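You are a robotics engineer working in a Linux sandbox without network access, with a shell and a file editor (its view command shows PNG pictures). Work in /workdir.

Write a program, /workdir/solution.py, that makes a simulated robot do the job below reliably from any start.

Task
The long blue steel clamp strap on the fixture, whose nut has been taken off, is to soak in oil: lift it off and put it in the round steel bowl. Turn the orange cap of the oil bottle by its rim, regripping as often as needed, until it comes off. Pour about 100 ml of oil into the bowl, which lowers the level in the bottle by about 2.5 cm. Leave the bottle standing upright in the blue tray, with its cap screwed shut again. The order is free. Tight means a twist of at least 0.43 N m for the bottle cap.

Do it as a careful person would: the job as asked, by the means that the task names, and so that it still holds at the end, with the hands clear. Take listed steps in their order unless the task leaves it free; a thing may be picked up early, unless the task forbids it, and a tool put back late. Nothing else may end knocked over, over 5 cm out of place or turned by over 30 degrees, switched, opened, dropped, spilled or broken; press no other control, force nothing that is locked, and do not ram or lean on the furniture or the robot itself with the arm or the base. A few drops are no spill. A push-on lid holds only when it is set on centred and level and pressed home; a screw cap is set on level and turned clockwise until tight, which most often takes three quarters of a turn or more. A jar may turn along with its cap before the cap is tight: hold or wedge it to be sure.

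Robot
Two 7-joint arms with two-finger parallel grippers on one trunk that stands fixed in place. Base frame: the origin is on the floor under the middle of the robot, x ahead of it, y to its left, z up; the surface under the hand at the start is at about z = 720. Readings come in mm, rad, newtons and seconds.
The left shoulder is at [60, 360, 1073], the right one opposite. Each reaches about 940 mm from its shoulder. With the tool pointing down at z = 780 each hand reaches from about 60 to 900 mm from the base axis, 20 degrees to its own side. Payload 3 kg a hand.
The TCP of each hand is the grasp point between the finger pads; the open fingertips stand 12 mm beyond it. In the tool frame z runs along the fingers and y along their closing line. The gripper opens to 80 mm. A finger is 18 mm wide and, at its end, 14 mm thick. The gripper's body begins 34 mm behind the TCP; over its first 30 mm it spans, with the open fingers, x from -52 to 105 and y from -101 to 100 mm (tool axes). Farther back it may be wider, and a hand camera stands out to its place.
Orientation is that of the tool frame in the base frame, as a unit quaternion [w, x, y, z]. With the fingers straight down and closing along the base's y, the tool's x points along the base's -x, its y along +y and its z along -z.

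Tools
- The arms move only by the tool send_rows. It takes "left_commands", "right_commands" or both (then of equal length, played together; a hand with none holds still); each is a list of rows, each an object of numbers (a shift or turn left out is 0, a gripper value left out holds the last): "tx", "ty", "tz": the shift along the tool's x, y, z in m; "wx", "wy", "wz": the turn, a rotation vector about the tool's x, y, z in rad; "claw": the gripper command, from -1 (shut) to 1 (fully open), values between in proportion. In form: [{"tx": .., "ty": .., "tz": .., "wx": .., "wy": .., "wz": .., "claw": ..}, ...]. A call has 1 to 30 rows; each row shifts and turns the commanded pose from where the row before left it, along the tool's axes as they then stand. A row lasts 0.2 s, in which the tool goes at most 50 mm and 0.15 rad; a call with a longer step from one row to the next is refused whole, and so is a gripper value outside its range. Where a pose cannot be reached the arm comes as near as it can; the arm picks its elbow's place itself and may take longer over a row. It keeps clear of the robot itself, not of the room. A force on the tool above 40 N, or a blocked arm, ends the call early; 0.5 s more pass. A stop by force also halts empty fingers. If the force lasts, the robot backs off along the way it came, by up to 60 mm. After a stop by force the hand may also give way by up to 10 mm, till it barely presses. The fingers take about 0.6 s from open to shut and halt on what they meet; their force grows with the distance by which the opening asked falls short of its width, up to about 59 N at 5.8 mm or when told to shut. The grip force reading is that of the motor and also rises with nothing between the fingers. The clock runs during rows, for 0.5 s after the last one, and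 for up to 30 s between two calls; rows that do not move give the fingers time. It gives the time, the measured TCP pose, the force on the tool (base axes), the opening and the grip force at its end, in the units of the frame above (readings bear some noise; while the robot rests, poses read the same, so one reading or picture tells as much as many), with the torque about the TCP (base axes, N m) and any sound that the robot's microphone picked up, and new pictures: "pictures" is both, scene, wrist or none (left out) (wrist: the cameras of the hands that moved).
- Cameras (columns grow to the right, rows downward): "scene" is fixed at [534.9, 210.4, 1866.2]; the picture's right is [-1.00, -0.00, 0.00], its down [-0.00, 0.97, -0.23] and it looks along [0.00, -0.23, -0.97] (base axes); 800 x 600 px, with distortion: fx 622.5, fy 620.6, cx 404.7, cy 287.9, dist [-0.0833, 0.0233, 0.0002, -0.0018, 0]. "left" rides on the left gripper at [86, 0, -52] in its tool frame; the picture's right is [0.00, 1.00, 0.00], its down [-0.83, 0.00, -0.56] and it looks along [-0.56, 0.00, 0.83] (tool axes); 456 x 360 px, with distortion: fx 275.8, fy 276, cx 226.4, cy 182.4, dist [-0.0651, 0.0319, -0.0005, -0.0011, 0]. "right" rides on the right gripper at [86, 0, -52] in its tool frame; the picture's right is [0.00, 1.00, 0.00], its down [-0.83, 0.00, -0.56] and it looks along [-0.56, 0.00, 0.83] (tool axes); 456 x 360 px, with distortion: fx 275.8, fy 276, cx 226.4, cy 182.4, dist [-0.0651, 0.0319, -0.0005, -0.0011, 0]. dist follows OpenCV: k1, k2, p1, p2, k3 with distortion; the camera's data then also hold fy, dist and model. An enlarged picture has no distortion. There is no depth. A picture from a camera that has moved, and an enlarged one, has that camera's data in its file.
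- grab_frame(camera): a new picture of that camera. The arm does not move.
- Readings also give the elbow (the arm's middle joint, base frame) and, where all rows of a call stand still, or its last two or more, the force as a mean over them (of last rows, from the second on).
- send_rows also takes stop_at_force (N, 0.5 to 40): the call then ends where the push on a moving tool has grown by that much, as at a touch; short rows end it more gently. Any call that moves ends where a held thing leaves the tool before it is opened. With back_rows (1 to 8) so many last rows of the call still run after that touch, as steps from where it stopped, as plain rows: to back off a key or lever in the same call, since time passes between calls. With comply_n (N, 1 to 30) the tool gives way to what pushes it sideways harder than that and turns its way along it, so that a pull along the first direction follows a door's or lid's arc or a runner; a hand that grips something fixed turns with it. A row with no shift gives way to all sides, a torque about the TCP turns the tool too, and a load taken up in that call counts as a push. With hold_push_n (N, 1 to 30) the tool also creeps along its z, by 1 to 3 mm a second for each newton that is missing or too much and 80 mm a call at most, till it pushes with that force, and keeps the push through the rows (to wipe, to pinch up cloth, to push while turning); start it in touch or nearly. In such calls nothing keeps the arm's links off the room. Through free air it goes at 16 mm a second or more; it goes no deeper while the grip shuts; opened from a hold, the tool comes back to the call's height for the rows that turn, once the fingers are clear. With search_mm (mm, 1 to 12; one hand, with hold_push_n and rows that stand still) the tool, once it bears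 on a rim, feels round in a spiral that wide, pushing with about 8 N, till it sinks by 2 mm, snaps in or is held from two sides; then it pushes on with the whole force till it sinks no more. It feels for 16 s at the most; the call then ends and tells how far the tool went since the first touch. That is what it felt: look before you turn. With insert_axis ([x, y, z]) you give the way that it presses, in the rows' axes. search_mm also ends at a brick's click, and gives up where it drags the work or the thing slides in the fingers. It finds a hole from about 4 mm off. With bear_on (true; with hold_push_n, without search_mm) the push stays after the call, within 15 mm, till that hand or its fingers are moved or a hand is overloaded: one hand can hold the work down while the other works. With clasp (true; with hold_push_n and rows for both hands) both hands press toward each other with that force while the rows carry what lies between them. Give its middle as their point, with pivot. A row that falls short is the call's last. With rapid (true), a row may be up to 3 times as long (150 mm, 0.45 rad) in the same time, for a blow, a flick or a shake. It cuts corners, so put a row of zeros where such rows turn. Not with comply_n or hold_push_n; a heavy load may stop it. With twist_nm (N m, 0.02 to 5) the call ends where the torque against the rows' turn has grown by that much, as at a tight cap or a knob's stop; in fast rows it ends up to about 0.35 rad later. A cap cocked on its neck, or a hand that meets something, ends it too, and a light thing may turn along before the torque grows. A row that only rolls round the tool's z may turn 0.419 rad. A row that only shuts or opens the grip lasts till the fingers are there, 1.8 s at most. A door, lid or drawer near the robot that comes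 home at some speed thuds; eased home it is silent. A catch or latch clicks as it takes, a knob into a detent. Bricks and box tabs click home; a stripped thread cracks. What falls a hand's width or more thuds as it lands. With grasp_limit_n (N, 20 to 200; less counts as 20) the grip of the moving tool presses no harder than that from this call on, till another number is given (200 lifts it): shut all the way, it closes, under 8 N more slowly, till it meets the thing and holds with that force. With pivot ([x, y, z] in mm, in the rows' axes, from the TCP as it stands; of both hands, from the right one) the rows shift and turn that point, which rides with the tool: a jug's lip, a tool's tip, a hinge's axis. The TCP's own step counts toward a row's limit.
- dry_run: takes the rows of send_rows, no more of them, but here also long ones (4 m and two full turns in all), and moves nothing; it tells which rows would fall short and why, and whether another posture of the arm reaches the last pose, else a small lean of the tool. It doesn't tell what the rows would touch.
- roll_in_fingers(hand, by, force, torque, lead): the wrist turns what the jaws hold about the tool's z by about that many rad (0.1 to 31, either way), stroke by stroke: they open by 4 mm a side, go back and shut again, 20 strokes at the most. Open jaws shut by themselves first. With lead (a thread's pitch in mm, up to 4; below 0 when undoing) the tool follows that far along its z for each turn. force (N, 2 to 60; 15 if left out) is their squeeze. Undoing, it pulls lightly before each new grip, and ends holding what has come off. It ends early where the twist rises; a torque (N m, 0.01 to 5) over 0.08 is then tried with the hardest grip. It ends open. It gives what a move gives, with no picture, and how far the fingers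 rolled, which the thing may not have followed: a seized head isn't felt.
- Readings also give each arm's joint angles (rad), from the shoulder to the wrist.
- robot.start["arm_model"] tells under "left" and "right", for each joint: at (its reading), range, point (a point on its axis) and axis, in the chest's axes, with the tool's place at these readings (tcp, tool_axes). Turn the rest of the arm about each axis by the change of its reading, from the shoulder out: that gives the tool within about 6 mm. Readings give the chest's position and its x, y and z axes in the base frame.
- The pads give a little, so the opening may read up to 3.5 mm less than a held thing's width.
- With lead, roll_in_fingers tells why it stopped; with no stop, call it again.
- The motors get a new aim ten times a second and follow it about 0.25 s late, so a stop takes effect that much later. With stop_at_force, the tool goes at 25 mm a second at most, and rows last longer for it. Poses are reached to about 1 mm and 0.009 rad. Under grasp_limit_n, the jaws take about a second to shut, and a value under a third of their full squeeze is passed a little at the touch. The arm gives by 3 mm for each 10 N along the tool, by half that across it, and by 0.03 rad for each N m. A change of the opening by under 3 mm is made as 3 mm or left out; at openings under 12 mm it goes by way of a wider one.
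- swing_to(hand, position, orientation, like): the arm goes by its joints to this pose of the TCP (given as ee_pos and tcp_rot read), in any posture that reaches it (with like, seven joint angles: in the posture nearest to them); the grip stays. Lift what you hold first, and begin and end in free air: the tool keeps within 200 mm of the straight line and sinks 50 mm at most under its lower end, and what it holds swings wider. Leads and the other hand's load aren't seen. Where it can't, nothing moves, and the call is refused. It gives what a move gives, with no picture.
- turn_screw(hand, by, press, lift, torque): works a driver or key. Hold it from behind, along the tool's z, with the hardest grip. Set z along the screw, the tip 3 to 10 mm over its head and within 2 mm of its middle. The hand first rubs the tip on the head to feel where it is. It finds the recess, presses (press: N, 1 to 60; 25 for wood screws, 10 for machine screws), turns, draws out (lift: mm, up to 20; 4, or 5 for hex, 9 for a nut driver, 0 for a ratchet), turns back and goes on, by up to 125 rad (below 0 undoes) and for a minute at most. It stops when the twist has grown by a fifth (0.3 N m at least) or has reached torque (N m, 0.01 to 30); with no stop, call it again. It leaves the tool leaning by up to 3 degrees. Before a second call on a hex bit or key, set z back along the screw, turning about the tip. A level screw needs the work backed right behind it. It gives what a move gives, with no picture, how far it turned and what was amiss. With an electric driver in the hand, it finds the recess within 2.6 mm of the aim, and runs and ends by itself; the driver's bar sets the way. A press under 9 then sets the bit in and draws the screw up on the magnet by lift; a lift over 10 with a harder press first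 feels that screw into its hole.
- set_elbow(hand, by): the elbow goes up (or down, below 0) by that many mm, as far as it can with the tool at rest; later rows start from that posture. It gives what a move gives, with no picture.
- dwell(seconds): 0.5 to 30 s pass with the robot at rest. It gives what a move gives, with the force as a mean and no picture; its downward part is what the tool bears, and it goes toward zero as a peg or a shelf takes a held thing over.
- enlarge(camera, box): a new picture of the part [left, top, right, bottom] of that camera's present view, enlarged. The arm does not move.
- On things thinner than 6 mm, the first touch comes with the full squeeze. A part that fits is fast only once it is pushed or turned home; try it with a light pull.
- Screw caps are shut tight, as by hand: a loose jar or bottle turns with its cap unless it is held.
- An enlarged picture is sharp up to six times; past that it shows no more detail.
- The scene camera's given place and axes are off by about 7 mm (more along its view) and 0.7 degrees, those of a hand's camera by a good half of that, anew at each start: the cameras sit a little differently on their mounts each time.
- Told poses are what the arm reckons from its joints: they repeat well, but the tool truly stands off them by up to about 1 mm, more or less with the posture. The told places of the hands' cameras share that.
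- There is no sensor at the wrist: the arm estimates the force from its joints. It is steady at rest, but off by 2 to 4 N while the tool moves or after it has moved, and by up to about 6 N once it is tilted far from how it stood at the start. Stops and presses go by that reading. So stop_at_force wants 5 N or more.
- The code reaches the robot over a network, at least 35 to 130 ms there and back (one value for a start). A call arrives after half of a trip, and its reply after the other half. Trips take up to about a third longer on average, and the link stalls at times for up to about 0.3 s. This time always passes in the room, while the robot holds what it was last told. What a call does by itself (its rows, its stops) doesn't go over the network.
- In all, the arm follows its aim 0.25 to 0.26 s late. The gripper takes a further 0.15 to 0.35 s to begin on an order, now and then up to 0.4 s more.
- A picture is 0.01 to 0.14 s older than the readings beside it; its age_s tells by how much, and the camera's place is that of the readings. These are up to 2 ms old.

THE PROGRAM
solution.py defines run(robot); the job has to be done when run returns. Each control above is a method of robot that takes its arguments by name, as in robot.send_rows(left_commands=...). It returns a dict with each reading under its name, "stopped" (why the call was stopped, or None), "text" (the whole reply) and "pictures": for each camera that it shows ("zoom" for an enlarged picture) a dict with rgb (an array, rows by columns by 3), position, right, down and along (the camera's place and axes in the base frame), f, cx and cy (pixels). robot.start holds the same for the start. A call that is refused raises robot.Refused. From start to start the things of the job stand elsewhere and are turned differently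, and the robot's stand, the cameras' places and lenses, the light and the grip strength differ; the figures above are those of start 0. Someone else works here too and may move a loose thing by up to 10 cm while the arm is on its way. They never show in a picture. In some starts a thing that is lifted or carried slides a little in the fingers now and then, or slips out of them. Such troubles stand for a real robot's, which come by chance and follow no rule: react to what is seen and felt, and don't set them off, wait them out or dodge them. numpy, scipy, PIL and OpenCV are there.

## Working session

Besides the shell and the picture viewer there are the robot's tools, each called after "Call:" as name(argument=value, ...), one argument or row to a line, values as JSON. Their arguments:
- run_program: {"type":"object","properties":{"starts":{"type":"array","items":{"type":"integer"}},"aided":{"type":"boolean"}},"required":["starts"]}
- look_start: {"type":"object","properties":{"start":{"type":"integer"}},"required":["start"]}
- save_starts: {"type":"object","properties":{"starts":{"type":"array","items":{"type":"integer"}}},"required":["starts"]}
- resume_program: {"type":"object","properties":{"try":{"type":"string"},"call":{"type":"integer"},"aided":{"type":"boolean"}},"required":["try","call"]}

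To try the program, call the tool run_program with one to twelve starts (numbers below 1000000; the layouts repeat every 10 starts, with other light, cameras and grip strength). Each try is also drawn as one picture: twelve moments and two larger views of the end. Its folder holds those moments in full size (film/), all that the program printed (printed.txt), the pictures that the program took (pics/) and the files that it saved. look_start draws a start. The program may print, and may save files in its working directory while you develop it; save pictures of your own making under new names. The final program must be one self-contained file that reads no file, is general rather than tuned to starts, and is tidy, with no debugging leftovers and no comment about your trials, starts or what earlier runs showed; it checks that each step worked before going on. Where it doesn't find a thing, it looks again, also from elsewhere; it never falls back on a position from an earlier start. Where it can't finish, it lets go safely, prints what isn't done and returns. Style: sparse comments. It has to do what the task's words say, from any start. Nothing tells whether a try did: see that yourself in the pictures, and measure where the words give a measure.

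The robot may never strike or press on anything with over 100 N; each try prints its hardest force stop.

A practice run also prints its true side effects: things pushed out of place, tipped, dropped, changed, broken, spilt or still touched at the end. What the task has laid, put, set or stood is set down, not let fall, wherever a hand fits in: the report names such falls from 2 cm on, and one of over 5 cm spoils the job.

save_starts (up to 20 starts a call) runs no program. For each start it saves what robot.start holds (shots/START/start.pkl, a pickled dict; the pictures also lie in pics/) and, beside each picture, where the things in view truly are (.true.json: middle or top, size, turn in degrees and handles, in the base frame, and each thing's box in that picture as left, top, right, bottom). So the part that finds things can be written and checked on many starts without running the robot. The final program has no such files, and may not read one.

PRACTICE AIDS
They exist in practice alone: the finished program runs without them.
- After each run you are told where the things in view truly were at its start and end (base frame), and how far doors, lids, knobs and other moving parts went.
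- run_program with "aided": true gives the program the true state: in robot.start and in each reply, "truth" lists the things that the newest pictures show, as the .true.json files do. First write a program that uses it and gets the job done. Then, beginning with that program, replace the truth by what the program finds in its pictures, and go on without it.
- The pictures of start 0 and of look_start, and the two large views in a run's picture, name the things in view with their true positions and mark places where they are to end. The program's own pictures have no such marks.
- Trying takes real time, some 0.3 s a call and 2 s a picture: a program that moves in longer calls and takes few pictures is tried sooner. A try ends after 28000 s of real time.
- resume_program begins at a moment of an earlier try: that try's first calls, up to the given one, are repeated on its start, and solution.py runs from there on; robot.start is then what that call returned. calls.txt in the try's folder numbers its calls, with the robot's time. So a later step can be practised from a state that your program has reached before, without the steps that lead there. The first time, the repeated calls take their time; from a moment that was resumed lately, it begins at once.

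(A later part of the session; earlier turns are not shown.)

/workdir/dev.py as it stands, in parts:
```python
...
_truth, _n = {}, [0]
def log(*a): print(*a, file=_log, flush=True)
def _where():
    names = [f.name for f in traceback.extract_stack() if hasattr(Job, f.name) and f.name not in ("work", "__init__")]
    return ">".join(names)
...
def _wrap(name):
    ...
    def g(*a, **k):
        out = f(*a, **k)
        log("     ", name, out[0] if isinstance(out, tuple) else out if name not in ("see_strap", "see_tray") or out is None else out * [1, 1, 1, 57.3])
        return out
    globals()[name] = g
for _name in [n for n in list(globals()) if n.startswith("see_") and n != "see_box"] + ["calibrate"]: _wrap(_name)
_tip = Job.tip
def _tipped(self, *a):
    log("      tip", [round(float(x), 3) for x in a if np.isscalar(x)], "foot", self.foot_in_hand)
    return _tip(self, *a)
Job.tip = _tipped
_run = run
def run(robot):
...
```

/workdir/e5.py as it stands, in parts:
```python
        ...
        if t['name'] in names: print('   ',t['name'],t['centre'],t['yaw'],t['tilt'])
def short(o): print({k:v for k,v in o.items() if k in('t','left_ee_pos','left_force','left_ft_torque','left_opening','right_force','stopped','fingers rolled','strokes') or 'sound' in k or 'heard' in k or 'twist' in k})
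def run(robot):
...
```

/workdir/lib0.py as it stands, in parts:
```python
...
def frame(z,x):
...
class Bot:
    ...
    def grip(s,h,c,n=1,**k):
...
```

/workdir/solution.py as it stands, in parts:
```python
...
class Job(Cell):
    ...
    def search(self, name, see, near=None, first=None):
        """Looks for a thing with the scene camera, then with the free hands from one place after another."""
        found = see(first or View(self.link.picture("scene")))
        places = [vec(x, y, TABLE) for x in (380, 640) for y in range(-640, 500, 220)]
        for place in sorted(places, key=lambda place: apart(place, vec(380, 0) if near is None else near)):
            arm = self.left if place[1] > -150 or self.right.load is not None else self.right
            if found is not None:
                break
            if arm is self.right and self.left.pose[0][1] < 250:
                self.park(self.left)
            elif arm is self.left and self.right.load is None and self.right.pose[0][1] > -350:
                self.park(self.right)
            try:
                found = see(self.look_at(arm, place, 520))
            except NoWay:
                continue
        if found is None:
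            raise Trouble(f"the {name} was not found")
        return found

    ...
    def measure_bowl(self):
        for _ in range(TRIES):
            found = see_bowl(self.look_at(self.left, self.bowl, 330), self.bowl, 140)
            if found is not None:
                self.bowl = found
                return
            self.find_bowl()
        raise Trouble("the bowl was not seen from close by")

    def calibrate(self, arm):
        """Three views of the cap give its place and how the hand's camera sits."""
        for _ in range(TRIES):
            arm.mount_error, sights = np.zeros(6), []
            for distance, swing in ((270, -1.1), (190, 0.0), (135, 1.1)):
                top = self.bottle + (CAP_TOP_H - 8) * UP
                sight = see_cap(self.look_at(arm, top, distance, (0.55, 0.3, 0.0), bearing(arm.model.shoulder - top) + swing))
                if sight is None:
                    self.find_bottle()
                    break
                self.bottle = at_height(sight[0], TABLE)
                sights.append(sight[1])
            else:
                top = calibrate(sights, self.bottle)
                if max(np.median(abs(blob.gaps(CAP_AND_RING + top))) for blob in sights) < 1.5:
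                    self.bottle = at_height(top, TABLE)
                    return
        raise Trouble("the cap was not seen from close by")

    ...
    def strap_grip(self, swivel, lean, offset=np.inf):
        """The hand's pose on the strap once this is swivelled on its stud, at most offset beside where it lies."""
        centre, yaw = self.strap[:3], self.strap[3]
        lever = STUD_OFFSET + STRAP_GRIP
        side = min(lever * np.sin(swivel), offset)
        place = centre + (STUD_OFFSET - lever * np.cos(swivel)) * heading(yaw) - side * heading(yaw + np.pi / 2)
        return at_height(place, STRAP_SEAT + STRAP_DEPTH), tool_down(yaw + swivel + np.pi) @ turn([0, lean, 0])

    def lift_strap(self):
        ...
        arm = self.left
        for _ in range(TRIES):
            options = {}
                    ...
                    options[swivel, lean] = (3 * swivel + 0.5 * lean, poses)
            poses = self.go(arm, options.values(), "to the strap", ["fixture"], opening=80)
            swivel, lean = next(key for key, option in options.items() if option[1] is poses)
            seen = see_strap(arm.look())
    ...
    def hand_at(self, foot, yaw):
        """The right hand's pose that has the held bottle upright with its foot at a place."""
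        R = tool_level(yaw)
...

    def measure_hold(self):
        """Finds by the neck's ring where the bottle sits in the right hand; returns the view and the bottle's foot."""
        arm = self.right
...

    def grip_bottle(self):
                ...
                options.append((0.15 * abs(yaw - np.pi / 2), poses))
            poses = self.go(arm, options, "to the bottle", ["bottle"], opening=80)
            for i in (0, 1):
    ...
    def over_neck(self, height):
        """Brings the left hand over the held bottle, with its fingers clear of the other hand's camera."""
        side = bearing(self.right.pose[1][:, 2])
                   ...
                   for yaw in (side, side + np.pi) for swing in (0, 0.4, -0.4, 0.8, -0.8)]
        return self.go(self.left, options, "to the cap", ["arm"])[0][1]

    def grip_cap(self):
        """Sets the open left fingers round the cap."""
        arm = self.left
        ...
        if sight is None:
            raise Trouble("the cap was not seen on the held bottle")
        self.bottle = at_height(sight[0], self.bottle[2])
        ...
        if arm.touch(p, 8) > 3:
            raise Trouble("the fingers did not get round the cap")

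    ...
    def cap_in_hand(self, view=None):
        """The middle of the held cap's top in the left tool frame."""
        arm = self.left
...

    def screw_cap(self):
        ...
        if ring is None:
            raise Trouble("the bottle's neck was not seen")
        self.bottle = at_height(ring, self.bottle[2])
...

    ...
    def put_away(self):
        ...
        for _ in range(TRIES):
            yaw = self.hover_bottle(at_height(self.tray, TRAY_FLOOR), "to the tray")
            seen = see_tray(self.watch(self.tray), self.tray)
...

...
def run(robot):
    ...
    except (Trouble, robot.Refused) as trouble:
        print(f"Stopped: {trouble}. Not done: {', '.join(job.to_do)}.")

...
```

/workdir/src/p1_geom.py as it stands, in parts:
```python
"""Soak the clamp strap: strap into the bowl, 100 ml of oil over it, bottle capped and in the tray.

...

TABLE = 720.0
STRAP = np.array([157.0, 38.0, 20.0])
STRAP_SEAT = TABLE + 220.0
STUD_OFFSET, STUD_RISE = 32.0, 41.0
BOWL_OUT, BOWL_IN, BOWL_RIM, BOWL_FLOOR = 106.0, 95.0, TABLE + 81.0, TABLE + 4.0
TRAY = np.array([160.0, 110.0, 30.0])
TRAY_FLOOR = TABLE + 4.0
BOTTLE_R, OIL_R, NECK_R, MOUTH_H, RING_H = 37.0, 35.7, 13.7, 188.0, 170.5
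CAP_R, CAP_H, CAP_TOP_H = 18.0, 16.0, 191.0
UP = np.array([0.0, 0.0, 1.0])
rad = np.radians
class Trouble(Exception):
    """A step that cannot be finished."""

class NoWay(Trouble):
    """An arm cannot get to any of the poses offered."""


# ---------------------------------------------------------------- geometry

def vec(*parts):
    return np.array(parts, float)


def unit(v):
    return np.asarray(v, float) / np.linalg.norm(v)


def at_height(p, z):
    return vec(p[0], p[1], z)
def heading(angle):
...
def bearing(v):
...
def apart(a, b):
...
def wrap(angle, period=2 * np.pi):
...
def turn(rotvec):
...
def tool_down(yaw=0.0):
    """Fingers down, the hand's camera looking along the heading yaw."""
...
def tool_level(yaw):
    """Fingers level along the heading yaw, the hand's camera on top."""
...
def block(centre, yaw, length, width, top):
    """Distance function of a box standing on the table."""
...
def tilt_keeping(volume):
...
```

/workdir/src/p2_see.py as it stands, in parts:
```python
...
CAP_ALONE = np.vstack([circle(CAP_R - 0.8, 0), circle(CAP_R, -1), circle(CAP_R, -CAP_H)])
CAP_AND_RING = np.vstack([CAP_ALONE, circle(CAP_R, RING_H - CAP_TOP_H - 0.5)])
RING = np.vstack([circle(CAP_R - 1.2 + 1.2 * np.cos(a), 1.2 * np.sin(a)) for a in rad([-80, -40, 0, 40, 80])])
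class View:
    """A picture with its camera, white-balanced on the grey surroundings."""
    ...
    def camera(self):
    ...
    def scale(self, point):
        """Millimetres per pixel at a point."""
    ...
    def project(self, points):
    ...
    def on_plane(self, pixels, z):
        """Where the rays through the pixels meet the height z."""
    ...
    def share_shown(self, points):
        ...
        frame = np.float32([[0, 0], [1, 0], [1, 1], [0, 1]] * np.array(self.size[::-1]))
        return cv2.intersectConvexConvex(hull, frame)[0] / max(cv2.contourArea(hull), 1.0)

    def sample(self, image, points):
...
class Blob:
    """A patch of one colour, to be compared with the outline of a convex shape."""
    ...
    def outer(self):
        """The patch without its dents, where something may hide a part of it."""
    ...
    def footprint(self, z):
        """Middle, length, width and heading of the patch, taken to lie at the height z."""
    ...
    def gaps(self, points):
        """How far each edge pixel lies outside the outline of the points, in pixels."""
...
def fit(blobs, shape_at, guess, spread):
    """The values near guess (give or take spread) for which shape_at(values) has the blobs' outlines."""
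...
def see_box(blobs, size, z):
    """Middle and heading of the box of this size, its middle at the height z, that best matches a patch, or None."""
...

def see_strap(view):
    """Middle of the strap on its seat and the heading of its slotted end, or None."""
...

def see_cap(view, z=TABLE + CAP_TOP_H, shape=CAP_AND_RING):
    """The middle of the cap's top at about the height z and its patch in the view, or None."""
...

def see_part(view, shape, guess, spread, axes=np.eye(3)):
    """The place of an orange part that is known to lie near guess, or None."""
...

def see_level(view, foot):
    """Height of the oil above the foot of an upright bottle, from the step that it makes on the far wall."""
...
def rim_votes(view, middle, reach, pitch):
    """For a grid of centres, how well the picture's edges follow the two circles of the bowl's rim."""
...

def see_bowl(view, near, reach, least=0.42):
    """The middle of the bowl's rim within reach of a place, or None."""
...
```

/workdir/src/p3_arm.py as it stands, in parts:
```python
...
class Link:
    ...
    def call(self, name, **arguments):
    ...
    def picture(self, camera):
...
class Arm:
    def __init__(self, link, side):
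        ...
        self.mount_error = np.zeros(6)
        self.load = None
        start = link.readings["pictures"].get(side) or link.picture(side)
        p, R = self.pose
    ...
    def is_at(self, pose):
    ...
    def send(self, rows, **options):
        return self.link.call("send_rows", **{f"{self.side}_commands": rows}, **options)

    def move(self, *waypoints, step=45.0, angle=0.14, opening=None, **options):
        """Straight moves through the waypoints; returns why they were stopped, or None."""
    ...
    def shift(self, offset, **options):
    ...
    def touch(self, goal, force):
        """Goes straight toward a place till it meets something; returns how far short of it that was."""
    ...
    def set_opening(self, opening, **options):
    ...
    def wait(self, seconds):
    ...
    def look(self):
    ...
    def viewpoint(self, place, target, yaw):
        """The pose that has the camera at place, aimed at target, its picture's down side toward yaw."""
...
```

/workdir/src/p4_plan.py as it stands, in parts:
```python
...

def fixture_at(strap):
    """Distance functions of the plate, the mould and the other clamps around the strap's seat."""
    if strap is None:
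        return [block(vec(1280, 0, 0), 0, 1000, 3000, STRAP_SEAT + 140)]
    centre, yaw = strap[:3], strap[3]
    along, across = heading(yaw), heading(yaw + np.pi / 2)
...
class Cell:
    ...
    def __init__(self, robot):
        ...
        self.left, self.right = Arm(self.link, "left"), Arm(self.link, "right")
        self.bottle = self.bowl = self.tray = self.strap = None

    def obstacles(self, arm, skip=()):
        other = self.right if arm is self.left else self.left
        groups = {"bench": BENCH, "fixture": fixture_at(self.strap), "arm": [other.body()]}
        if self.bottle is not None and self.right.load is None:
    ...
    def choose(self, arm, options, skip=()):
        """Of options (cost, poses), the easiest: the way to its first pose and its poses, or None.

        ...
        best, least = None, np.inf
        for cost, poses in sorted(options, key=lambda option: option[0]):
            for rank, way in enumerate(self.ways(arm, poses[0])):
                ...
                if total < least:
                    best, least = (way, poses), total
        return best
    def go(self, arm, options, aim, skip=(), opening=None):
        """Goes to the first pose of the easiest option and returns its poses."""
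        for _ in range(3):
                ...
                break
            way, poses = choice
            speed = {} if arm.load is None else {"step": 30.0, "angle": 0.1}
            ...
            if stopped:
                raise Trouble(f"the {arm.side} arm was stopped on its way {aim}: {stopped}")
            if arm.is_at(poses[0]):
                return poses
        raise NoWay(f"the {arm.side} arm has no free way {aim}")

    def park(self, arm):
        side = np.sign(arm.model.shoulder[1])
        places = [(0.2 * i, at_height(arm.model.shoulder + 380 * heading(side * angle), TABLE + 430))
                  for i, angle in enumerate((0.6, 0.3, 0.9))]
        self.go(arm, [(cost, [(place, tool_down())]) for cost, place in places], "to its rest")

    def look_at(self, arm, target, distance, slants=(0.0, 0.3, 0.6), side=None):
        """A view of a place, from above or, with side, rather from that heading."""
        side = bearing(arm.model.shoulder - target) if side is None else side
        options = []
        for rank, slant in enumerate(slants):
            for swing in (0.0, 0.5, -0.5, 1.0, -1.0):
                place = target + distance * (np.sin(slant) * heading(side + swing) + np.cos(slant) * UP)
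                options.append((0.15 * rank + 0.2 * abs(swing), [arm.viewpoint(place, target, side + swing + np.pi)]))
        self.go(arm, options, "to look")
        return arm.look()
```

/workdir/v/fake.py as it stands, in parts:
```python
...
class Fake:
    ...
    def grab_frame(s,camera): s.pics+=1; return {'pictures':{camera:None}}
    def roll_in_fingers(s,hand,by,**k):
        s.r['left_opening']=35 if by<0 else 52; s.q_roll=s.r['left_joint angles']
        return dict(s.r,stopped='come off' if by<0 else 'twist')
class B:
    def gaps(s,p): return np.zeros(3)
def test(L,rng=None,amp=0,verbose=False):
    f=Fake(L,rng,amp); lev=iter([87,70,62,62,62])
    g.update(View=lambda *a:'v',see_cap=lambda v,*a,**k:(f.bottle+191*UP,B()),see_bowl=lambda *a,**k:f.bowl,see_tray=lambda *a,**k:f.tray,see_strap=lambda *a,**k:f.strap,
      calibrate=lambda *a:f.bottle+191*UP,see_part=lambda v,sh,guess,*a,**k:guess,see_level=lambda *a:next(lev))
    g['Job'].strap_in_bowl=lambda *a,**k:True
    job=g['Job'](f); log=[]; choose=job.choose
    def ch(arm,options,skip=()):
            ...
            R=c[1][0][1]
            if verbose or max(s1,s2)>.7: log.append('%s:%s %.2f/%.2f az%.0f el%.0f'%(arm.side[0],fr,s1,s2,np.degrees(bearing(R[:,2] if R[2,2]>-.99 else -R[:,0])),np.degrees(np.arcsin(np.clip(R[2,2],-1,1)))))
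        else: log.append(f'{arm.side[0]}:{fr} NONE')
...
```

```bash
cd /workdir; python3 - <<'E'
p='/workdir/src/p1_geom.py'; s=open(p).read()
s=s.replace('''class NoWay(Trouble):
    """An arm cannot get to any of the poses offered."""
''','''class NoWay(Trouble):
    """An arm cannot get to any of the poses offered."""


class Again(Trouble):
    """Things are not as expected, so the step starts anew."""


class Slipped(Again):
    """A held thing has left the fingers."""

    def __init__(self, arm):
        super().__init__(f"the {arm.side} hand lost what it held")
        self.arm = arm
''')
open(p,'w').write(s)

p='/workdir/src/p2_see.py'; s=open(p).read()
a=s.index('def see_bowl(')
s=s[:a]+'''def rate_bowl(view, near, reach):
    """The likeliest middle of the bowl's rim within reach of a place, and how much of the rim shows there."""
    return rim_votes(view, rim_votes(view, near, reach, 3.0)[0], 6, 1.0)


def see_bowl(view, near, reach):
    middle, score = rate_bowl(view, near, reach)
    return middle if score > 0.42 else None
'''
a=s.index('def see_strap('); b=s.index('def see_cap(')
s=s[:a]+'''def see_strap(view, floors=(STRAP_SEAT,)):
    """Middle and heading of the strap lying at one of these heights, or None."""
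    blobs = view.blobs("violet", 5)
    for floor in floors:
        found = see_box(blobs, STRAP, floor + STRAP[2] / 2)
        if found is not None and (floor < STRAP_SEAT or found[0] > BENCH_REACH):
            return np.r_[found[:3], wrap(found[3] + np.pi / 2, np.pi) - np.pi / 2]
    return None


def see_tray(view, near=None):
    """Middle and heading of the tray, or None; near a given place it may show in several parts."""
    z = TABLE + TRAY[2] / 2
    blobs = [blob for blob in view.blobs("blue", 5) if 100 < blob.footprint(z)[0][0] < BENCH_REACH]
    parts = [blob.contour for blob in blobs if near is not None and apart(blob.footprint(z)[0], near) < 200]
    return see_box(blobs + ([Blob(view, np.vstack(parts))] if len(parts) > 1 else []), TRAY, z)


'''+s[b:]
a=s.index('def see_part('); b=s.index('def see_level(')
s=s[:a]+'''def fit_part(blob, shape, guess, spread, axes=np.eye(3)):
    """The place near guess where a shape has the outline of a partly hidden patch, and how well."""
    blob = blob.outer()
    if len(blob.edge) < 12:
        return guess, 0.0
    place = guess + axes @ fit([blob], lambda v: (shape + v) @ axes.T + guess, np.zeros(3), spread)
    points = shape @ axes.T + place
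    width = np.ptp(blob.edge, axis=0).max() / np.ptp(blob.view.project(points), axis=0).max()
    return place, np.mean(abs(blob.gaps(points)) < 2.0) * min(width, 1 / width)


def see_part(view, shape, guess, spread, axes=np.eye(3)):
    """The place of an orange part that is known to lie near guess, or None."""
    fits = [fit_part(blob, shape, guess, spread, axes) for blob in view.blobs("orange")
            if apart(blob.contour[:, 0].mean(0), view.project(guess)) * view.scale(guess) < 35]
    place, score = max(fits, key=lambda found: found[1], default=(None, 0))
    return place if score > 0.6 else None


def see_ring(view, near, reach=150):
    """The middle of the ring on the open bottle's neck within reach of a place, or None."""
    fits = []
    for blob in view.blobs("orange"):
        pixel, sides, _ = cv2.minAreaRect(blob.contour)
        middle = view.on_plane(pixel, near[2])[0]
        if apart(middle, near) < reach and 30 < max(sides) * view.scale(middle) < 48:
            fits.append(fit_part(blob, RING, middle, [20, 20, 1]))
    place, score = max(fits, key=lambda found: found[1], default=(None, 0))
    return place if score > 0.7 else None


'''+s[b:]
open(p,'w').write(s)

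p='/workdir/src/p1_geom.py'; s=open(p).read()
s=s.replace("TABLE = 720.0\n","TABLE, BENCH_REACH = 720.0, 700.0\n")
open(p,'w').write(s)

p='/workdir/src/p3_arm.py'; s=open(p).read()
s=s.replace('''        self.load = None
''','''        self.load = self.held_width = None
''')
s=s.replace('''        return self.link.call("send_rows", **{f"{self.side}_commands": rows}, **options)
''','''        reply = self.link.call("send_rows", **{f"{self.side}_commands": rows}, **options)
        self.check_hold(reply["stopped"])
        return reply

    def hold(self, load):
        self.load, self.held_width = load, self.opening

    def check_hold(self, stopped=None):
        if self.load is not None and (self.opening < self.held_width - 6 or "left the tool" in (stopped or "")):
            self.load = None
            raise Slipped(self)

    def release(self, opening):
        self.load = None
        self.set_opening(opening, grasp_limit_n=200)
''')
open(p,'w').write(s)

p='/workdir/src/p4_plan.py'; s=open(p).read()
s=s.replace("self.bottle = self.bowl = self.tray = self.strap = None","self.bottle = self.bowl = self.tray = self.seat = None")
s=s.replace('"fixture": fixture_at(self.strap)','"fixture": fixture_at(self.seat)').replace('''def fixture_at(strap):''','''def fixture_at(seat):''').replace("    if strap is None:\n","    if seat is None:\n").replace("centre, yaw = strap[:3], strap[3]","centre, yaw = seat[:3], seat[3]")
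s=s.replace('''        """Of options (cost, poses), the easiest: the way to its first pose and its poses, or None.''','''        """Of options {key: (cost, poses)}, the easiest: its key and the way to its first pose, or None.''')
s=s.replace("for cost, poses in sorted(options, key=lambda option: option[0]):","for key, (cost, poses) in sorted(options.items(), key=lambda option: option[1][0]):")
s=s.replace("best, least = (way, poses), total","best, least = (key, way), total")
s=s.replace("and returns its poses.","and returns its key.").replace("way, poses = choice","key, way = choice").replace('''            if arm.is_at(poses[0]):
                return poses''','''            if arm.is_at(way[-1]):
                return key''')
s=s.replace('''                raise Trouble(f"the {arm.side} arm was stopped on its way {aim}: {stopped}")''','''                arm.shift(40 * UP, step=10.0)
                raise Again(f"the {arm.side} arm was stopped on its way {aim}")''')
a=s.index("    def park(")
s=s[:a]+'''    def park(self, arm):
        side = np.sign(arm.model.shoulder[1])
        options = {}
        for rank, angle in enumerate((0.6, 0.3, 0.9)):
            place = at_height(arm.model.shoulder + 380 * heading(side * angle), TABLE + 430)
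            options[angle] = (0.2 * rank, [(place, tool_down())])
        if not any(arm.is_at(poses[0]) for _, poses in options.values()):
            self.go(arm, options, "to its rest")

    def look_at(self, arm, target, distance, slants=(0.0, 0.3, 0.6), side=0.0, aim=0.0):
        """A view of a place, by choice from the first slant and from side of the line to the arm's shoulder.

        With aim, the camera looks that far beyond the place, so that a held thing does not hide it.
        """
        target = target[:3]
        options = {}
        for rank, slant in enumerate(slants):
            for swing in (0.0, 0.5, -0.5, 1.0, -1.0):
                yaw = bearing(arm.model.shoulder - target) + side + swing
                place = target + distance / np.cos(slant) ** (slant > 0.6) * (np.sin(slant) * heading(yaw) + np.cos(slant) * UP)
                pose = arm.viewpoint(place, target - aim * heading(yaw), yaw + np.pi)
                options[slant, swing] = (0.15 * rank + 0.2 * abs(swing), [pose])
        self.go(arm, options, "to look")
        return arm.look()
'''
s=s.replace('''                place = target + distance / np.cos(slant) ** (slant > 0.6) * (np.sin(slant) * heading(yaw) + np.cos(slant) * UP)
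''','''                place = target + height * (np.tan(slant) * heading(yaw) + UP)
''').replace("def look_at(self, arm, target, distance,","def look_at(self, arm, target, height,").replace("A view of a place, by choice from","A view of a place from a height above it, by choice from")
open(p,'w').write(s)
E
cat > src/p5_job.py <<'E'
# ---------------------------------------------------------------- the job

TRIES = 9
STRAP_GRIP, STRAP_DEPTH = 26.0, 19.5
GRIP_H, GRIP_SHORT, CAP_GRIP_H = 98.0, 6.0, 187.5
BOTTLE_IN_HAND = vec(-GRIP_H, 0, GRIP_SHORT)
DOSE, ML_PER_MM = 100.0, 4.0
BOTTLE_BALLS = np.array([[x, 0, GRIP_SHORT, r] for x, r in ((-64, 42), (-28, 40), (8, 40), (45, 29), (80, 22))])
CAP_BALLS = np.array([[0, 0, 4, 20.0]])
HEADINGS = rad(np.arange(-30, 215, 15))
BENCH_SPOTS = [vec(x, y, TABLE) for x in (360, 620) for y in range(-640, 500, 220)]
FIXTURE_SPOTS = [vec(860, y, STRAP_SEAT) for y in (120, 330, -90)]


class Finder(Cell):
    """Finds the things and keeps their places up to date."""

    def __init__(self, robot):
        super().__init__(robot)
        self.strap = None
        self.capped = True

    def search(self, name, see, spots, near, scene=None, height=500):
        """Looks for a thing with the scene camera, then with a hand from one place after another."""
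        found = see(scene or View(self.link.picture("scene")))
        for spot in sorted(spots, key=lambda spot: apart(spot, near)):
            if found is not None:
                break
            arm, other = self.left, self.right
            if spot[1] < -150 and self.right.load is None:
                arm, other = other, arm
            try:
                if other.load is None:
                    self.park(other)
                found = see(self.look_at(arm, spot, height, (0.0, 0.35, 0.7, 1.0)))
            except NoWay:
                continue
        if found is None:
            raise Trouble(f"the {name} was not found")
        return found

    def see_bottle(self, view):
        """The foot of the standing bottle, by its cap or else by the ring on its neck, or None."""
        floor = TABLE if self.bottle is None else self.bottle[2]
        if self.capped:
            sight = see_cap(view, floor + CAP_TOP_H)
            return None if sight is None else at_height(sight[0], floor)
        ring = see_ring(view, self.bottle + RING_H * UP)
        return None if ring is None else at_height(ring, floor)

    def find_bottle(self, scene=None):
        if self.bottle is None:
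            self.bottle = self.search("bottle", self.see_bottle, BENCH_SPOTS, vec(350, -50), scene)
        else:
            around = [self.bottle + 90 * heading(angle) for angle in rad([0, 90, 180, 270])]
            self.bottle = self.search("bottle", self.see_bottle, [self.bottle, *around, *BENCH_SPOTS], self.bottle, height=400)

    def find_bowl(self, scene=None):
        near = vec(380, 150) if self.bowl is None else self.bowl
        self.bowl = self.search("bowl", lambda view: see_bowl(view, vec(400, 50), 480), BENCH_SPOTS, near, scene)

    def find_tray(self, scene=None):
        near = vec(380, -400) if self.tray is None else self.tray
        self.tray = self.search("tray", lambda view: see_tray(view, self.tray), BENCH_SPOTS, near, scene)

    def check_bowl(self, view):
        seen, score = rate_bowl(view, self.bowl, 130)
        moved = apart(seen, self.bowl) > 12
        if score > (0.33 if moved else 0.15):
            self.bowl = seen
        else:
            self.bowl_lost = moved = True
        if moved:
            raise Again("the bowl was not where it had been seen")

    def measure_bowl(self, view_of):
        """Sets the bowl's place from a free view of it."""
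        for _ in range(3):
            seen = see_bowl(view_of(), self.bowl, 140)
            if seen is not None:
                self.bowl = seen
                return
            self.find_bowl()
        raise Trouble("the bowl was not seen from close by")

    def calibrate(self, arm):
        """Three views of the cap give its place and how the hand's camera sits."""
        arm.mount_error, blobs = np.zeros(6), []
        for height, side in ((240, -1.1), (165, 0.0), (120, 1.1)):
            sight = see_cap(self.look_at(arm, self.bottle + (CAP_TOP_H - 8) * UP, height, (0.55, 0.3, 0.0), side))
            if sight is None:
                self.find_bottle()
                raise Again("the cap was not seen from close by")
            self.bottle = at_height(sight[0], TABLE)
            blobs.append(sight[1])
        top = calibrate(blobs, self.bottle)
        if max(np.median(abs(blob.gaps(CAP_AND_RING + top))) * blob.view.scale(top) for blob in blobs) > 1.6:
            raise Again("the views of the cap disagree")
        self.bottle = at_height(top, TABLE)
        self.calibrated.append(arm)

    def survey(self):
        if self.seat is None:
            self.park(self.right)
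            self.park(self.left)
            scene = View(self.link.picture("scene"))
            for find in (self.find_bottle, self.find_bowl, self.find_tray):
                find(scene)
            self.seat = self.strap = self.search("strap", see_strap, FIXTURE_SPOTS, FIXTURE_SPOTS[0], scene, 250)
        for arm, other in ((self.right, self.left), (self.left, self.right)):
            if arm not in self.calibrated:
                self.park(other)
                self.calibrate(arm)
        self.measure_bowl(lambda: self.look_at(self.left, self.bowl, 330))


class Job(Finder):
    def __init__(self, robot):
        super().__init__(robot)
        self.calibrated = []
        self.bowl_lost = False
        self.foot_in_hand = BOTTLE_IN_HAND
        self.strap_edge = self.home = self.full = self.last_pour = None
        self.taken = []
        self.flow = 0.010

    # ---- the strap

    def strap_grip(self, flip, swivel, lean, offset=np.inf):
        """The hand's pose on the strap once this is swivelled on its stud, at most offset beside where it lies."""
        centre, yaw = self.strap[:3], self.strap[3] + flip
        lever = STUD_OFFSET + STRAP_GRIP
        side = min(lever * np.sin(swivel), offset)
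        place = centre + (STUD_OFFSET - lever * np.cos(swivel)) * heading(yaw) - side * heading(yaw + np.pi / 2)
        return place + (STRAP_DEPTH - STRAP[2] / 2) * UP, tool_down(yaw + swivel + np.pi) @ turn([0, lean, 0])

    def lift_strap(self):
        arm, seated = self.left, self.strap[2] > STRAP_SEAT - 20
        options = {}
        for flip in (0,) if seated else (0, np.pi):
            for swivel in rad([0, 8, 14, 19, 23, 27, 31] if seated else [0]):
                for lean in rad([17, 26, 32, 38, 44]):
                    (p, R), grip = self.strap_grip(flip, swivel, lean, 8), self.strap_grip(flip, swivel, lean)
                    poses = [(p - 130 * R[:, 2] + 12 * R[:, 0], R), (p, R), grip, (grip[0] + 60 * UP, R)]
                    options[flip, swivel, lean] = (3 * swivel + 0.5 * lean, poses)
        flip, swivel, lean = self.go(arm, options, "to the strap", ["fixture" if seated else "bench"], opening=80)
        above, before = arm.pose, self.strap
        self.strap = see_strap(arm.look(), [STRAP_SEAT if seated else TABLE])
        if self.strap is None:
            raise Again("the strap was not seen from close by")
        if apart(self.seat, self.strap) < 45 and abs(self.seat[3] - self.strap[3]) < 0.06:
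            self.seat = self.strap
        self.strap[3] = before[3] + wrap(self.strap[3] - before[3], np.pi)
        if apart(before, self.strap) > 6 or abs(before[3] - self.strap[3]) > 0.06:
            raise Again("the strap was not where it had been seen")
        (p, R), grip = self.strap_grip(flip, swivel, lean, 8), self.strap_grip(flip, swivel, lean)
        self.strap = None
        arm.move((p - 45 * R[:, 2], R))
        if arm.touch(p, 8) < 3:
            arm.move(grip, step=3.0)
            if abs(arm.set_opening(0) - STRAP[1]) < 5:
                along, up = vec(np.cos(lean), 0, np.sin(lean)), vec(np.sin(lean), 0, -np.cos(lean))
                self.strap_edge = (STRAP_GRIP + STRAP[0] / 2) * along - STRAP_DEPTH * up
                arm.hold(np.array([[*((STRAP_GRIP + s) * along - 9 * up), 22] for s in range(-64, 65, 32)]))
                if not arm.shift((STUD_RISE + 16) * UP, step=5.0):
                    arm.shift(20 * UP - 60 * heading(self.seat[3] + np.pi / 2) * seated, step=15.0)
                    return
                arm.touch(grip[0], 15)
            arm.release(80)
        arm.move(above, step=15.0)
        raise Again("the strap did not come off")

    def lower_strap(self):
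        """The hand is wider than the bowl, so the strap's end goes down first and the strap swings in the fingers."""
        arm, edge = self.left, self.strap_edge

        def least_drop(lean):
            return BOWL_RIM + 2 + 28 * np.sin(lean) - 34 * np.cos(lean) - BOWL_FLOOR

        def stage(yaw, first_lean, last_lean, share):
            first = max((turn([0, first_lean, 0]) @ edge)[2], least_drop(first_lean))
            drop = first + share * (least_drop(last_lean) - first)
            out = 66 + 10 * share - np.sqrt(edge @ edge - drop ** 2)
            R = tool_down(yaw) @ turn([0, first_lean + share * (last_lean - first_lean), 0])
            return at_height(self.bowl, BOWL_FLOOR + drop) - out * heading(yaw), R

        options = {}
        for yaw in rad(np.arange(-180, 180, 20)):
            for leans in rad([(0, 0), (9, 0), (18, 0), (26, 0), (18, 8), (26, 14)]):
                p, R = stage(yaw, *leans, 0)
                poses = [(p + 130 * UP, R), (p, R), stage(yaw, *leans, 1)]
                options[(yaw, *leans)] = (leans[0] + 6 * leans[1], poses)
        choice = self.go(arm, options, "to the bowl", ["bowl", "load"])
        self.check_bowl(arm.look())
        p, R = stage(*choice, 0)
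        arm.move((p + 100 * UP, R), (p + 85 * UP, R), step=20.0)
        if arm.touch(at_height(p, max(p[2] - 10, BOWL_FLOOR + least_drop(choice[1]))), 9) > 30:
            arm.move((p + 130 * UP, R))
            raise Again("the strap met something above the bowl's floor")
        arm.set_opening(0, grasp_limit_n=20)
        arm.move(*(stage(*choice, share) for share in (0.35, 0.7, 1.0)), step=3.0, angle=0.03, stop_at_force=28)
        arm.release(62)
        arm.move((p + 150 * UP, R), step=25.0)

    def strap_in_bowl(self):
        view = self.look_at(self.left, self.bowl, 280)
        self.measure_bowl(lambda: view)
        found = see_strap(view, [BOWL_FLOOR])
        return found is not None and apart(found, self.bowl) < 30

    def soak_strap(self):
        if self.bowl_lost:
            self.find_bowl()
            self.bowl_lost = False
        if self.left.load is None:
            if self.strap is None:
                self.park(self.left)
                self.strap = self.search("strap", lambda view: see_strap(view, (STRAP_SEAT, TABLE)),
                                         FIXTURE_SPOTS + BENCH_SPOTS, self.seat, height=330)
                if apart(self.strap, self.bowl) < 60 and self.strap_in_bowl():
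                    return
            self.lift_strap()
        self.lower_strap()
        if not self.strap_in_bowl():
            raise Again("the strap was not seen in the bowl")

    # ---- the bottle

    def hand_at(self, foot, yaw):
        """The right hand's pose that has the held bottle upright with its foot at a place."""
        R = tool_level(yaw)
        return foot - R @ self.foot_in_hand, R

    def measure_hold(self):
        """Finds by the neck's ring where the bottle sits in the right hand; returns the view and the bottle's foot."""
        view, (p, R) = self.right.look(), self.right.pose
        ring = see_part(view, RING, p + R @ self.foot_in_hand + RING_H * UP, [3, 3, 10])
        if ring is not None:
            self.foot_in_hand = R.T @ (ring - RING_H * UP - p)
        return view, p + R @ self.foot_in_hand

    def bottle_has_slid(self):
        return (abs(self.foot_in_hand - BOTTLE_IN_HAND) > [7, 5, 3.5]).any()

    def bottle_is_lifted(self):
        return self.right.load is not None and self.right.pose[0][2] + self.foot_in_hand[0] > self.bottle[2] + 6

    def hold_bottle(self):
        arm = self.right
        if arm.load is not None:
            return
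        if self.left.load is None:
            self.park(self.left)
        self.foot_in_hand = BOTTLE_IN_HAND
        options = {}
        for yaw in HEADINGS:
            p, R = self.hand_at(self.bottle, yaw)
            poses = [(p - back * R[:, 2] + up * UP, R) for back, up in ((105, 135), (80, 70), (60, 0), (0, 0))]
            options[yaw] = (0.15 * abs(yaw - np.pi / 2), poses)
        yaw = self.go(arm, options, "to the bottle", ["bottle"], opening=80)
        above, near = options[yaw][1][:2]
        for pose in (above, near):
            seen = None if pose is near and arm.move(near, step=15.0) else self.see_bottle(arm.look())
            if seen is None or apart(seen, self.bottle) > 10:
                arm.move(above, step=20.0)
                if seen is None:
                    self.park(arm)
                    self.find_bottle()
                else:
                    self.bottle = seen
                raise Again("the bottle was not where it had been seen")
            self.bottle = seen
        p, R = self.hand_at(self.bottle, yaw)
        arm.move((p - 60 * R[:, 2], R), step=15.0)
        if arm.touch(p, 7) < 4:
            if 2 * BOTTLE_R - 6 < arm.set_opening(0) < 2 * BOTTLE_R + 2:
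                arm.hold(BOTTLE_BALLS)
                self.home = self.bottle if self.home is None else self.home
                return
            arm.release(80)
        arm.move((p - 60 * R[:, 2], R), above, step=15.0)
        raise Again("the fingers did not get round the bottle")

    def lift_bottle(self):
        if not self.bottle_is_lifted():
            self.right.shift(12 * UP, step=4.0)
            self.right.shift(88 * UP, step=10.0)

    def hover_bottle(self, spots, aim):
        """Carries the bottle to above the easiest of some places; returns that place and the hand's heading."""
        options = {}
        for rank, foot in enumerate(spots):
            for yaw in HEADINGS:
                p, R = self.hand_at(foot, yaw)
                poses = [(p + 100 * UP, R), (p, R), (p - 70 * R[:, 2], R)]
                options[rank, yaw] = (0.4 * rank + 0.1 * abs(yaw - np.pi / 2), poses)
        rank, yaw = self.go(self.right, options, aim, ["load"])
        return spots[rank], yaw

    def stand_bottle(self, foot, yaw):
        """Lowers the held bottle onto a place."""
        arm = self.right
        self.measure_hold()
        p, R = self.hand_at(foot, yaw)
        arm.move((p + 45 * UP, R), step=15.0)
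        if abs(arm.touch(p - 9 * UP, 6) - 9) > 6:
            arm.move((p + 100 * UP, R), step=15.0)
            self.taken.append(foot)
            raise Again("the bottle met something else than its place")
        self.bottle = foot

    def free_spots(self, near, radius):
        """Places on the table, the nearest first, where a thing of that radius can stand."""
        spots = [at_height(near, TABLE) + vec(x, y, 0) for x in (0, 45, 90) for y in range(-225, 226, 45)]
        tray = block(self.tray, self.tray[3], *TRAY[:2], np.inf)
        spots = [spot for spot in spots if apart(spot, self.bowl) > BOWL_OUT + radius + 8
                 and tray(spot[None] + UP)[0] > radius + 4 and all(apart(spot, taken) > 60 for taken in self.taken)]
        return sorted(spots, key=lambda spot: apart(spot, near))[:6]

    def rest_bottle(self):
        """Stands the lifted bottle on the table and takes a fresh hold of it."""
        if self.bottle_is_lifted():
            self.stand_bottle(*self.hover_bottle(self.free_spots(self.home, BOTTLE_R), "to the table"))
            self.right.release(80)
            if self.bottle_has_slid():
                self.leave_bottle()
            else:
                self.right.set_opening(0)
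                self.right.hold(BOTTLE_BALLS)
        self.hold_bottle()

    def leave_bottle(self):
        arm = self.right
        back = -arm.pose[1][:, 2]
        arm.shift(70 * back, step=12.0)
        arm.shift(20 * back + 140 * UP, step=25.0)

    def after_slip(self, arm):
        """Frees a hand that has lost its hold, setting down what it may still have caught."""
        p, R = arm.pose
        if arm is self.right:
            if arm.opening > 15 and p[2] > TABLE + RING_H:
                arm.touch(at_height(p, TABLE + RING_H - 10), 6)
            self.bottle = at_height(p + GRIP_SHORT * R[:, 2], TABLE)
        arm.release(80)
        arm.wait(2)
        arm.shift(-80 * R[:, 2], step=12.0)
        arm.shift(60 * UP, step=20.0)

    # ---- the cap

    def over_neck(self):
        """Brings the left hand over the held bottle, with its fingers clear of the other hand's camera."""
        side, p = bearing(self.right.pose[1][:, 2]), self.bottle + CAP_GRIP_H * UP
        options = {}
        for yaw in (side, side + np.pi):
            for swing in (0, 0.4, -0.4, 0.8, -0.8):
                R = tool_down(yaw + swing)
                options[yaw + swing] = (0.3 * abs(swing), [(p + 55 * UP, R), (p + 15 * UP, R)])
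        return tool_down(self.go(self.left, options, "to the cap", ["arm"]))

    def cap_height(self, view):
        """How far the cap on the held bottle stands above its height when shut, and its top; None without a cap."""
        top = self.bottle + CAP_TOP_H * UP
        for rise in (0, 6, 12):
            shape = np.vstack([CAP_ALONE + rise * UP, CAP_AND_RING[len(CAP_ALONE):]])
            sight = see_cap(view, top[2], shape)
            if sight is not None:
                return at_height(sight[0], top[2] + rise)
        return None

    def grip_cap(self):
        """Sets the open left fingers round the cap."""
        arm = self.left
        if abs(arm.opening - 52) > 4:
            arm.set_opening(52)
        R = self.over_neck()
        sight = see_cap(arm.look(), self.bottle[2] + CAP_TOP_H)
        if sight is None:
            raise Again("the cap was not seen on the held bottle")
        self.bottle = at_height(sight[0], self.bottle[2])
        p = self.bottle + CAP_GRIP_H * UP
        arm.move((p + 30 * UP, R), step=15.0)
        if arm.touch(p, 8) > 3:
            arm.move((p + 55 * UP, R), step=15.0)
            raise Again("the fingers did not get round the cap")

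    def roll_cap(self, by, force, torque):
        reply = self.link.call("roll_in_fingers", hand="left", by=by, force=force, torque=torque, lead=np.sign(by) * 3.0)
        return reply["stopped"] or "", reply["fingers rolled"]

    def open_bottle(self):
        arm = self.left
        if not self.capped:
            return
        self.hold_bottle()
        self.grip_cap()
        if "come off" not in self.roll_cap(-20.0, 40.0, 1.5)[0]:
            arm.release(52)
            arm.shift(55 * UP, step=15.0)
            raise Again("the cap did not come off")
        self.capped = False
        arm.set_opening(0, grasp_limit_n=40)
        arm.hold(CAP_BALLS)
        arm.shift(12 * UP, step=3.0)
        arm.shift(45 * UP, step=10.0)
        self.cap_in_hand(arm.look())

    def cap_in_hand(self, view):
        """The middle of the held cap's top in the left tool frame."""
        p, R = self.left.pose
        self.left.check_hold()
        top = see_part(view, CAP_ALONE, p - 3.5 * R[:, 2], [4, 1, 4], R @ tool_down())
        return vec(0, 0, -3.5) if top is None else R.T @ (top - p)

    def seat_cap(self):
        arm = self.left
        R = self.over_neck()
        view = arm.look()
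        held, ring = self.cap_in_hand(view), see_ring(view, self.bottle + RING_H * UP, 25)
        if ring is None:
            raise Again("the bottle's neck was not seen")
        self.bottle = at_height(ring, self.bottle[2])
        p = self.bottle + CAP_TOP_H * UP - R @ held
        arm.move((p + 28 * UP, R), step=10.0)
        if arm.touch(p, 8) > 15:
            arm.move((p + 55 * UP, R), step=10.0)
            raise Again("the cap did not go over the neck")
        arm.load, self.capped = None, True
        self.roll_cap(20.0, 40.0, 0.6)
        arm.shift(50 * UP, step=15.0)

    def close_bottle(self):
        arm = self.left
        self.rest_bottle()
        if not self.capped:
            if arm.load is None:
                raise Trouble("the cap was dropped")
            self.seat_cap()
        self.grip_cap()
        stopped, rolled = self.roll_cap(12.0, 59.0, 0.7)
        arm.release(52)
        arm.shift(55 * UP, step=15.0)
        view = arm.look()
        if "twist" not in stopped or rolled > 0.5:
            raise Again("the cap was not tight yet")

    # ---- pouring

    def view_bowl(self):
        """A view of the bowl from the side that the pouring hand leaves free."""
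        side = rad(70) - bearing(self.left.model.shoulder - self.bowl)
        return self.look_at(self.left, self.bowl, 260, (0.77, 0.65), side, 70)

    def to_bowl(self):
        """Carries the bottle to where its lip tips over the bowl's middle; returns the way to roll the hand."""
        reach = MOUTH_H + self.foot_in_hand[0]
        height = BOWL_RIM + 14 + max(102, np.hypot(self.foot_in_hand[0], BOTTLE_R))
        options = {}
        for yaw in HEADINGS:
            for sign in (-1, 1):
                R = tool_level(yaw)
                p = at_height(self.bowl, height) - sign * reach * R[:, 1] - GRIP_SHORT * R[:, 2]
                turned = abs(wrap(yaw - bearing(self.right.pose[1][:, 2])))
                options[yaw, sign] = (0.1 * turned, [(p, R), (p, R @ turn([0, 0, sign * rad(100)]))])
        yaw, sign = self.go(self.right, options, "to the bowl")
        return options[yaw, sign][1][0], sign

    def tip(self, upright, sign, volume, wanted):
        """Lets about the wanted amount run out; the flow goes with the oil above the lip to the power 1.5."""
        arm, (p, R) = self.right, upright
        kept = max(volume - wanted - 55, 15)
        seconds = 2 * ((volume - wanted - kept) ** -0.5 - (volume - kept) ** -0.5) / self.flow
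        ready, pouring = ((p, R @ turn([0, 0, sign * tilt_keeping(v)])) for v in (volume + 70, kept))
        try:
            if arm.move(ready, angle=0.09):
                raise Again("the bottle met something over the bowl")
            self.check_bowl(self.left.look())
            self.last_pour = volume, kept, seconds
            arm.move(pouring, angle=0.035)
            arm.wait(np.clip(seconds - 1.6, 0.5, 30))
        finally:
            arm.move(ready, upright, angle=0.08)

    def oil_left(self):
        """Millilitres in the held bottle; learns from the last pour how readily the oil runs."""
        self.right.wait(2)
        levels = [see_level(*self.measure_hold()) for _ in range(2)]
        if self.bottle_has_slid() or None in levels or abs(levels[0] - levels[1]) > 1.5:
            self.rest_bottle()
            raise Again("the oil's level could not be read")
        volume = ML_PER_MM * (np.mean(levels) - 3)
        if self.last_pour:
            before, kept, seconds = self.last_pour
            flow = 2 * (max(volume - kept, 5) ** -0.5 - (before - kept) ** -0.5) / seconds
            self.flow, self.last_pour = np.clip(flow, 0.6 * self.flow, 3 * self.flow), None
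        return volume

    def pour(self):
        if self.capped:
            raise Trouble("the bottle is still shut")
        if self.bottle_is_lifted():
            self.hover_bottle(self.free_spots(self.home, BOTTLE_R), "aside")
        self.measure_bowl(self.view_bowl)
        self.hold_bottle()
        self.lift_bottle()
        upright, sign = self.to_bowl()
        for _ in range(TRIES):
            volume = self.oil_left()
            self.full = self.full or volume
            wanted = DOSE - (self.full - volume)
            if wanted < 3.5:
                return
            self.tip(upright, sign, volume, wanted * (0.7 if wanted > 50 else 1.0))
        raise Trouble(f"only {DOSE - wanted:.0f} ml ran out")

    # ---- putting away

    def view_tray(self):
        return self.look_at(self.left, self.tray, 400, (0.55, 0.7, 0.85, 1.0), -0.3)

    def bottle_in_tray(self):
        view = self.look_at(self.right, at_height(self.tray, TABLE + 100), 330)
        tray, bottle = see_tray(view, self.tray), self.see_bottle(view)
        if tray is None or bottle is None:
            self.park(self.right)
            self.find_tray()
            self.find_bottle()
        else:
            self.tray, self.bottle = tray, bottle
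        offset = (self.bottle - self.tray[:3]) @ turn(self.tray[3] * UP)
        return (abs(offset[:2]) < TRAY[:2] / 2 - BOTTLE_R + 6).all()

    def put_away(self):
        if not self.bottle_is_lifted():
            self.hold_bottle()
            self.park(self.left)
            self.lift_bottle()
        _, yaw = self.hover_bottle([at_height(self.tray, TRAY_FLOOR)], "to the tray")
        before, seen = self.tray, see_tray(self.view_tray(), self.tray)
        if seen is None:
            self.hover_bottle(self.free_spots(self.home, BOTTLE_R), "aside")
            seen = see_tray(self.view_tray(), self.tray)
            if seen is None:
                self.find_tray()
            raise Again("the tray was not where it had been seen")
        self.tray = seen
        if apart(seen, before) > 35:
            raise Again("the tray was not where it had been seen")
        self.stand_bottle(at_height(self.tray, TRAY_FLOOR), yaw)
        self.right.release(80)
        self.leave_bottle()
        self.park(self.left)
        if not self.bottle_in_tray():
            raise Again("the bottle was not seen in the tray")

    # ---- the whole

    def persist(self, step):
        for tries_left in reversed(range(TRIES)):
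            try:
                return step()
            except Again as again:
                if isinstance(again, Slipped):
                    self.after_slip(again.arm)
                if not tries_left:
                    raise

    def work(self):
        self.persist(self.survey)
        for step in (self.soak_strap, self.open_bottle, self.pour, self.close_bottle, self.put_away):
            self.persist(step)
        self.park(self.left)
        self.park(self.right)


def run(robot):
    job = Job(robot)
    try:
        job.work()
    except (Trouble, robot.Refused) as trouble:
        print(f"Stopped: {trouble}.")
E
python3 - <<'E'
p='/workdir/v/fake.py'; s=open(p).read()
s=s.replace("see_bowl=lambda *a,**k:f.bowl,","see_bowl=lambda *a,**k:f.bowl,rate_bowl=lambda *a:(f.bowl,.8),see_ring=lambda v,near,*a:near,")
s=s.replace("see_strap=lambda *a,**k:f.strap,","see_strap=lambda *a,**k:f.strap.copy(),").replace("iter([87,70,62,62,62])","iter([87,87,70,70,62,62,62])")
s=s.replace("    def gaps(s,p): return np.zeros(3)","    def gaps(s,p): return np.zeros(3)\n    class view: scale=lambda p:1")
s=s.replace("return dict(s.r,stopped='come off' if by<0 else 'twist')","return dict(s.r,stopped='come off' if by<0 else 'twist',**{'fingers rolled':0})")
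s=s.replace("    g['Job'].strap_in_bowl=lambda *a,**k:True\n","    g['Job'].strap_in_bowl=lambda s:s.look_at(s.left,s.bowl,280); g['Job'].bottle_in_tray=lambda s:s.look_at(s.right,at_height(s.tray,820),330)\n")
s=s.replace("        if c:\n","        if c:\n            key=c; c=(c[1],options[c[0]][1])\n").replace("        return c\n","        return c and key\n")
s=s.replace("if verbose or max(s1,s2)>.7:","if fr in ('lower_strap','lift_strap') and not amp: log.append(str(np.degrees(key[0]).round()))\n            if verbose or max(s1,s2)>.7:")
open(p,'w').write(s)
p='/workdir/dev.py'; s=open(p).read()
s=s.replace('n != "see_box"] + ["calibrate"]','n not in ("see_box", "see_bowl")] + ["calibrate", "rate_bowl"]').replace("out[0] if isinstance(out, tuple) else","(out[0], round(out[1], 2)) if name == 'rate_bowl' else out[0] if isinstance(out, tuple) else")
s=s.replace('''_run = run''','''_init = Trouble.__init__
def _raised(self, *a):
    Exception.__init__(self, *a); log("!!", _n[0], type(self).__name__, *a)
Trouble.__init__ = _raised
_run = run''').replace('''"foot", self.foot_in_hand)''','''"foot", self.foot_in_hand, "flow %.4f" % self.flow)''').replace('("work", "__init__")','("work", "__init__", "persist")')
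open(p,'w').write(s)
E
OMP_NUM_THREADS=1 timeout 550 python3 v/fake.py 0 10 2>&1 | cut -c1-300 | tail -40
```

```text
/workdir/src/p1_geom.py:135: RuntimeWarning: invalid value encountered in matmul
  local = (P - at_height(centre, top)) @ turn([0, 0, yaw])
0 FAIL the right arm has no free way to the table bot [404. -33.] bowl [426. 147.] tray [ 340. -175.] calls 48 rows 501 pics 24 slack 0.21 11s | [ 0.  0. 26.] ; [-20.   0.   0.] ; r:hover_bottle NONE
/workdir/src/p1_geom.py:135: RuntimeWarning: invalid value encountered in matmul
  local = (P - at_height(centre, top)) @ turn([0, 0, yaw])
1 FAIL the right arm has no free way to the table bot [308. -84.] bowl [302. 174.] tray [ 304. -245.] calls 49 rows 515 pics 24 slack 0.20 13s | [ 0.  0. 26.] ; [-40.  18.   8.] ; r:hover_bottle NONE
3 FAIL the right arm has no free way to the table bot [ 366. -226.] bowl [311.   8.] tray [ 361. -627.] calls 48 rows 519 pics 24 slack 0.18 8s | [ 0.  0. 32.] ; [-20.   0.   0.] ; r:hover_bottle NONE
2 FAIL the right arm has no free way to the table bot [421.  41.] bowl [482. 356.] tray [ 394. -267.] calls 48 rows 519 pics 24 slack 0.21 13s | [ 0. 19. 44.] ; [20.  0.  0.] ; r:hover_bottle NONE
4 FAIL the right arm has no free way to the table bot [253.  98.] bowl [461. 163.] tray [ 411. -406.] calls 50 rows 545 pics 24 slack 0.19 11s | [ 0.  0. 26.] ; [-40.   0.   0.] ; r:hover_bottle NONE
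5 FAIL the right arm has no free way to the table bot [346. -95.] bowl [388. 211.] tray [ 407. -336.] calls 48 rows 517 pics 24 slack 0.10 11s | [ 0.  0. 38.] ; [-20.   0.   0.] ; l:lower_strap 0.25/0.75 az-20 el-90 ; r:hover_bottle NONE
6 FAIL the right arm has no free way to the table bot [ 299. -250.] bowl [343.  35.] tray [ 287. -673.] calls 48 rows 522 pics 24 slack 0.21 10s | [ 0.  0. 26.] ; [-20.   0.   0.] ; r:hover_bottle NONE
7 FAIL the right arm has no free way to the table bot [ 457. -127.] bowl [382. 255.] tray [ 396. -382.] calls 48 rows 511 pics 24 slack 0.11 11s | [ 0.  0. 32.] ; [40.  9.  0.] ; r:hover_bottle NONE
8 FAIL the right arm has no free way to the table bot [249. -17.] bowl [307. 270.] tray [ 280. -254.] calls 48 rows 529 pics 24 slack 0.01 12s | [ 0.  0. 32.] ; [-20.  26.   0.] ; l:lower_strap 0.16/1.09 az160 el-64 ; r:hover_bottle NONE
9 FAIL the right arm has no free way to the table bot [ 321. -121.] bowl [322. 109.] tray [ 351. -352.] calls 49 rows 520 pics 24 slack 0.11 11s | [ 0.  0. 26.] ; [-40.   0.   0.] ; l:lower_strap 0.17/0.71 az-40 el-90 ; r:hover_bottle NONE
```

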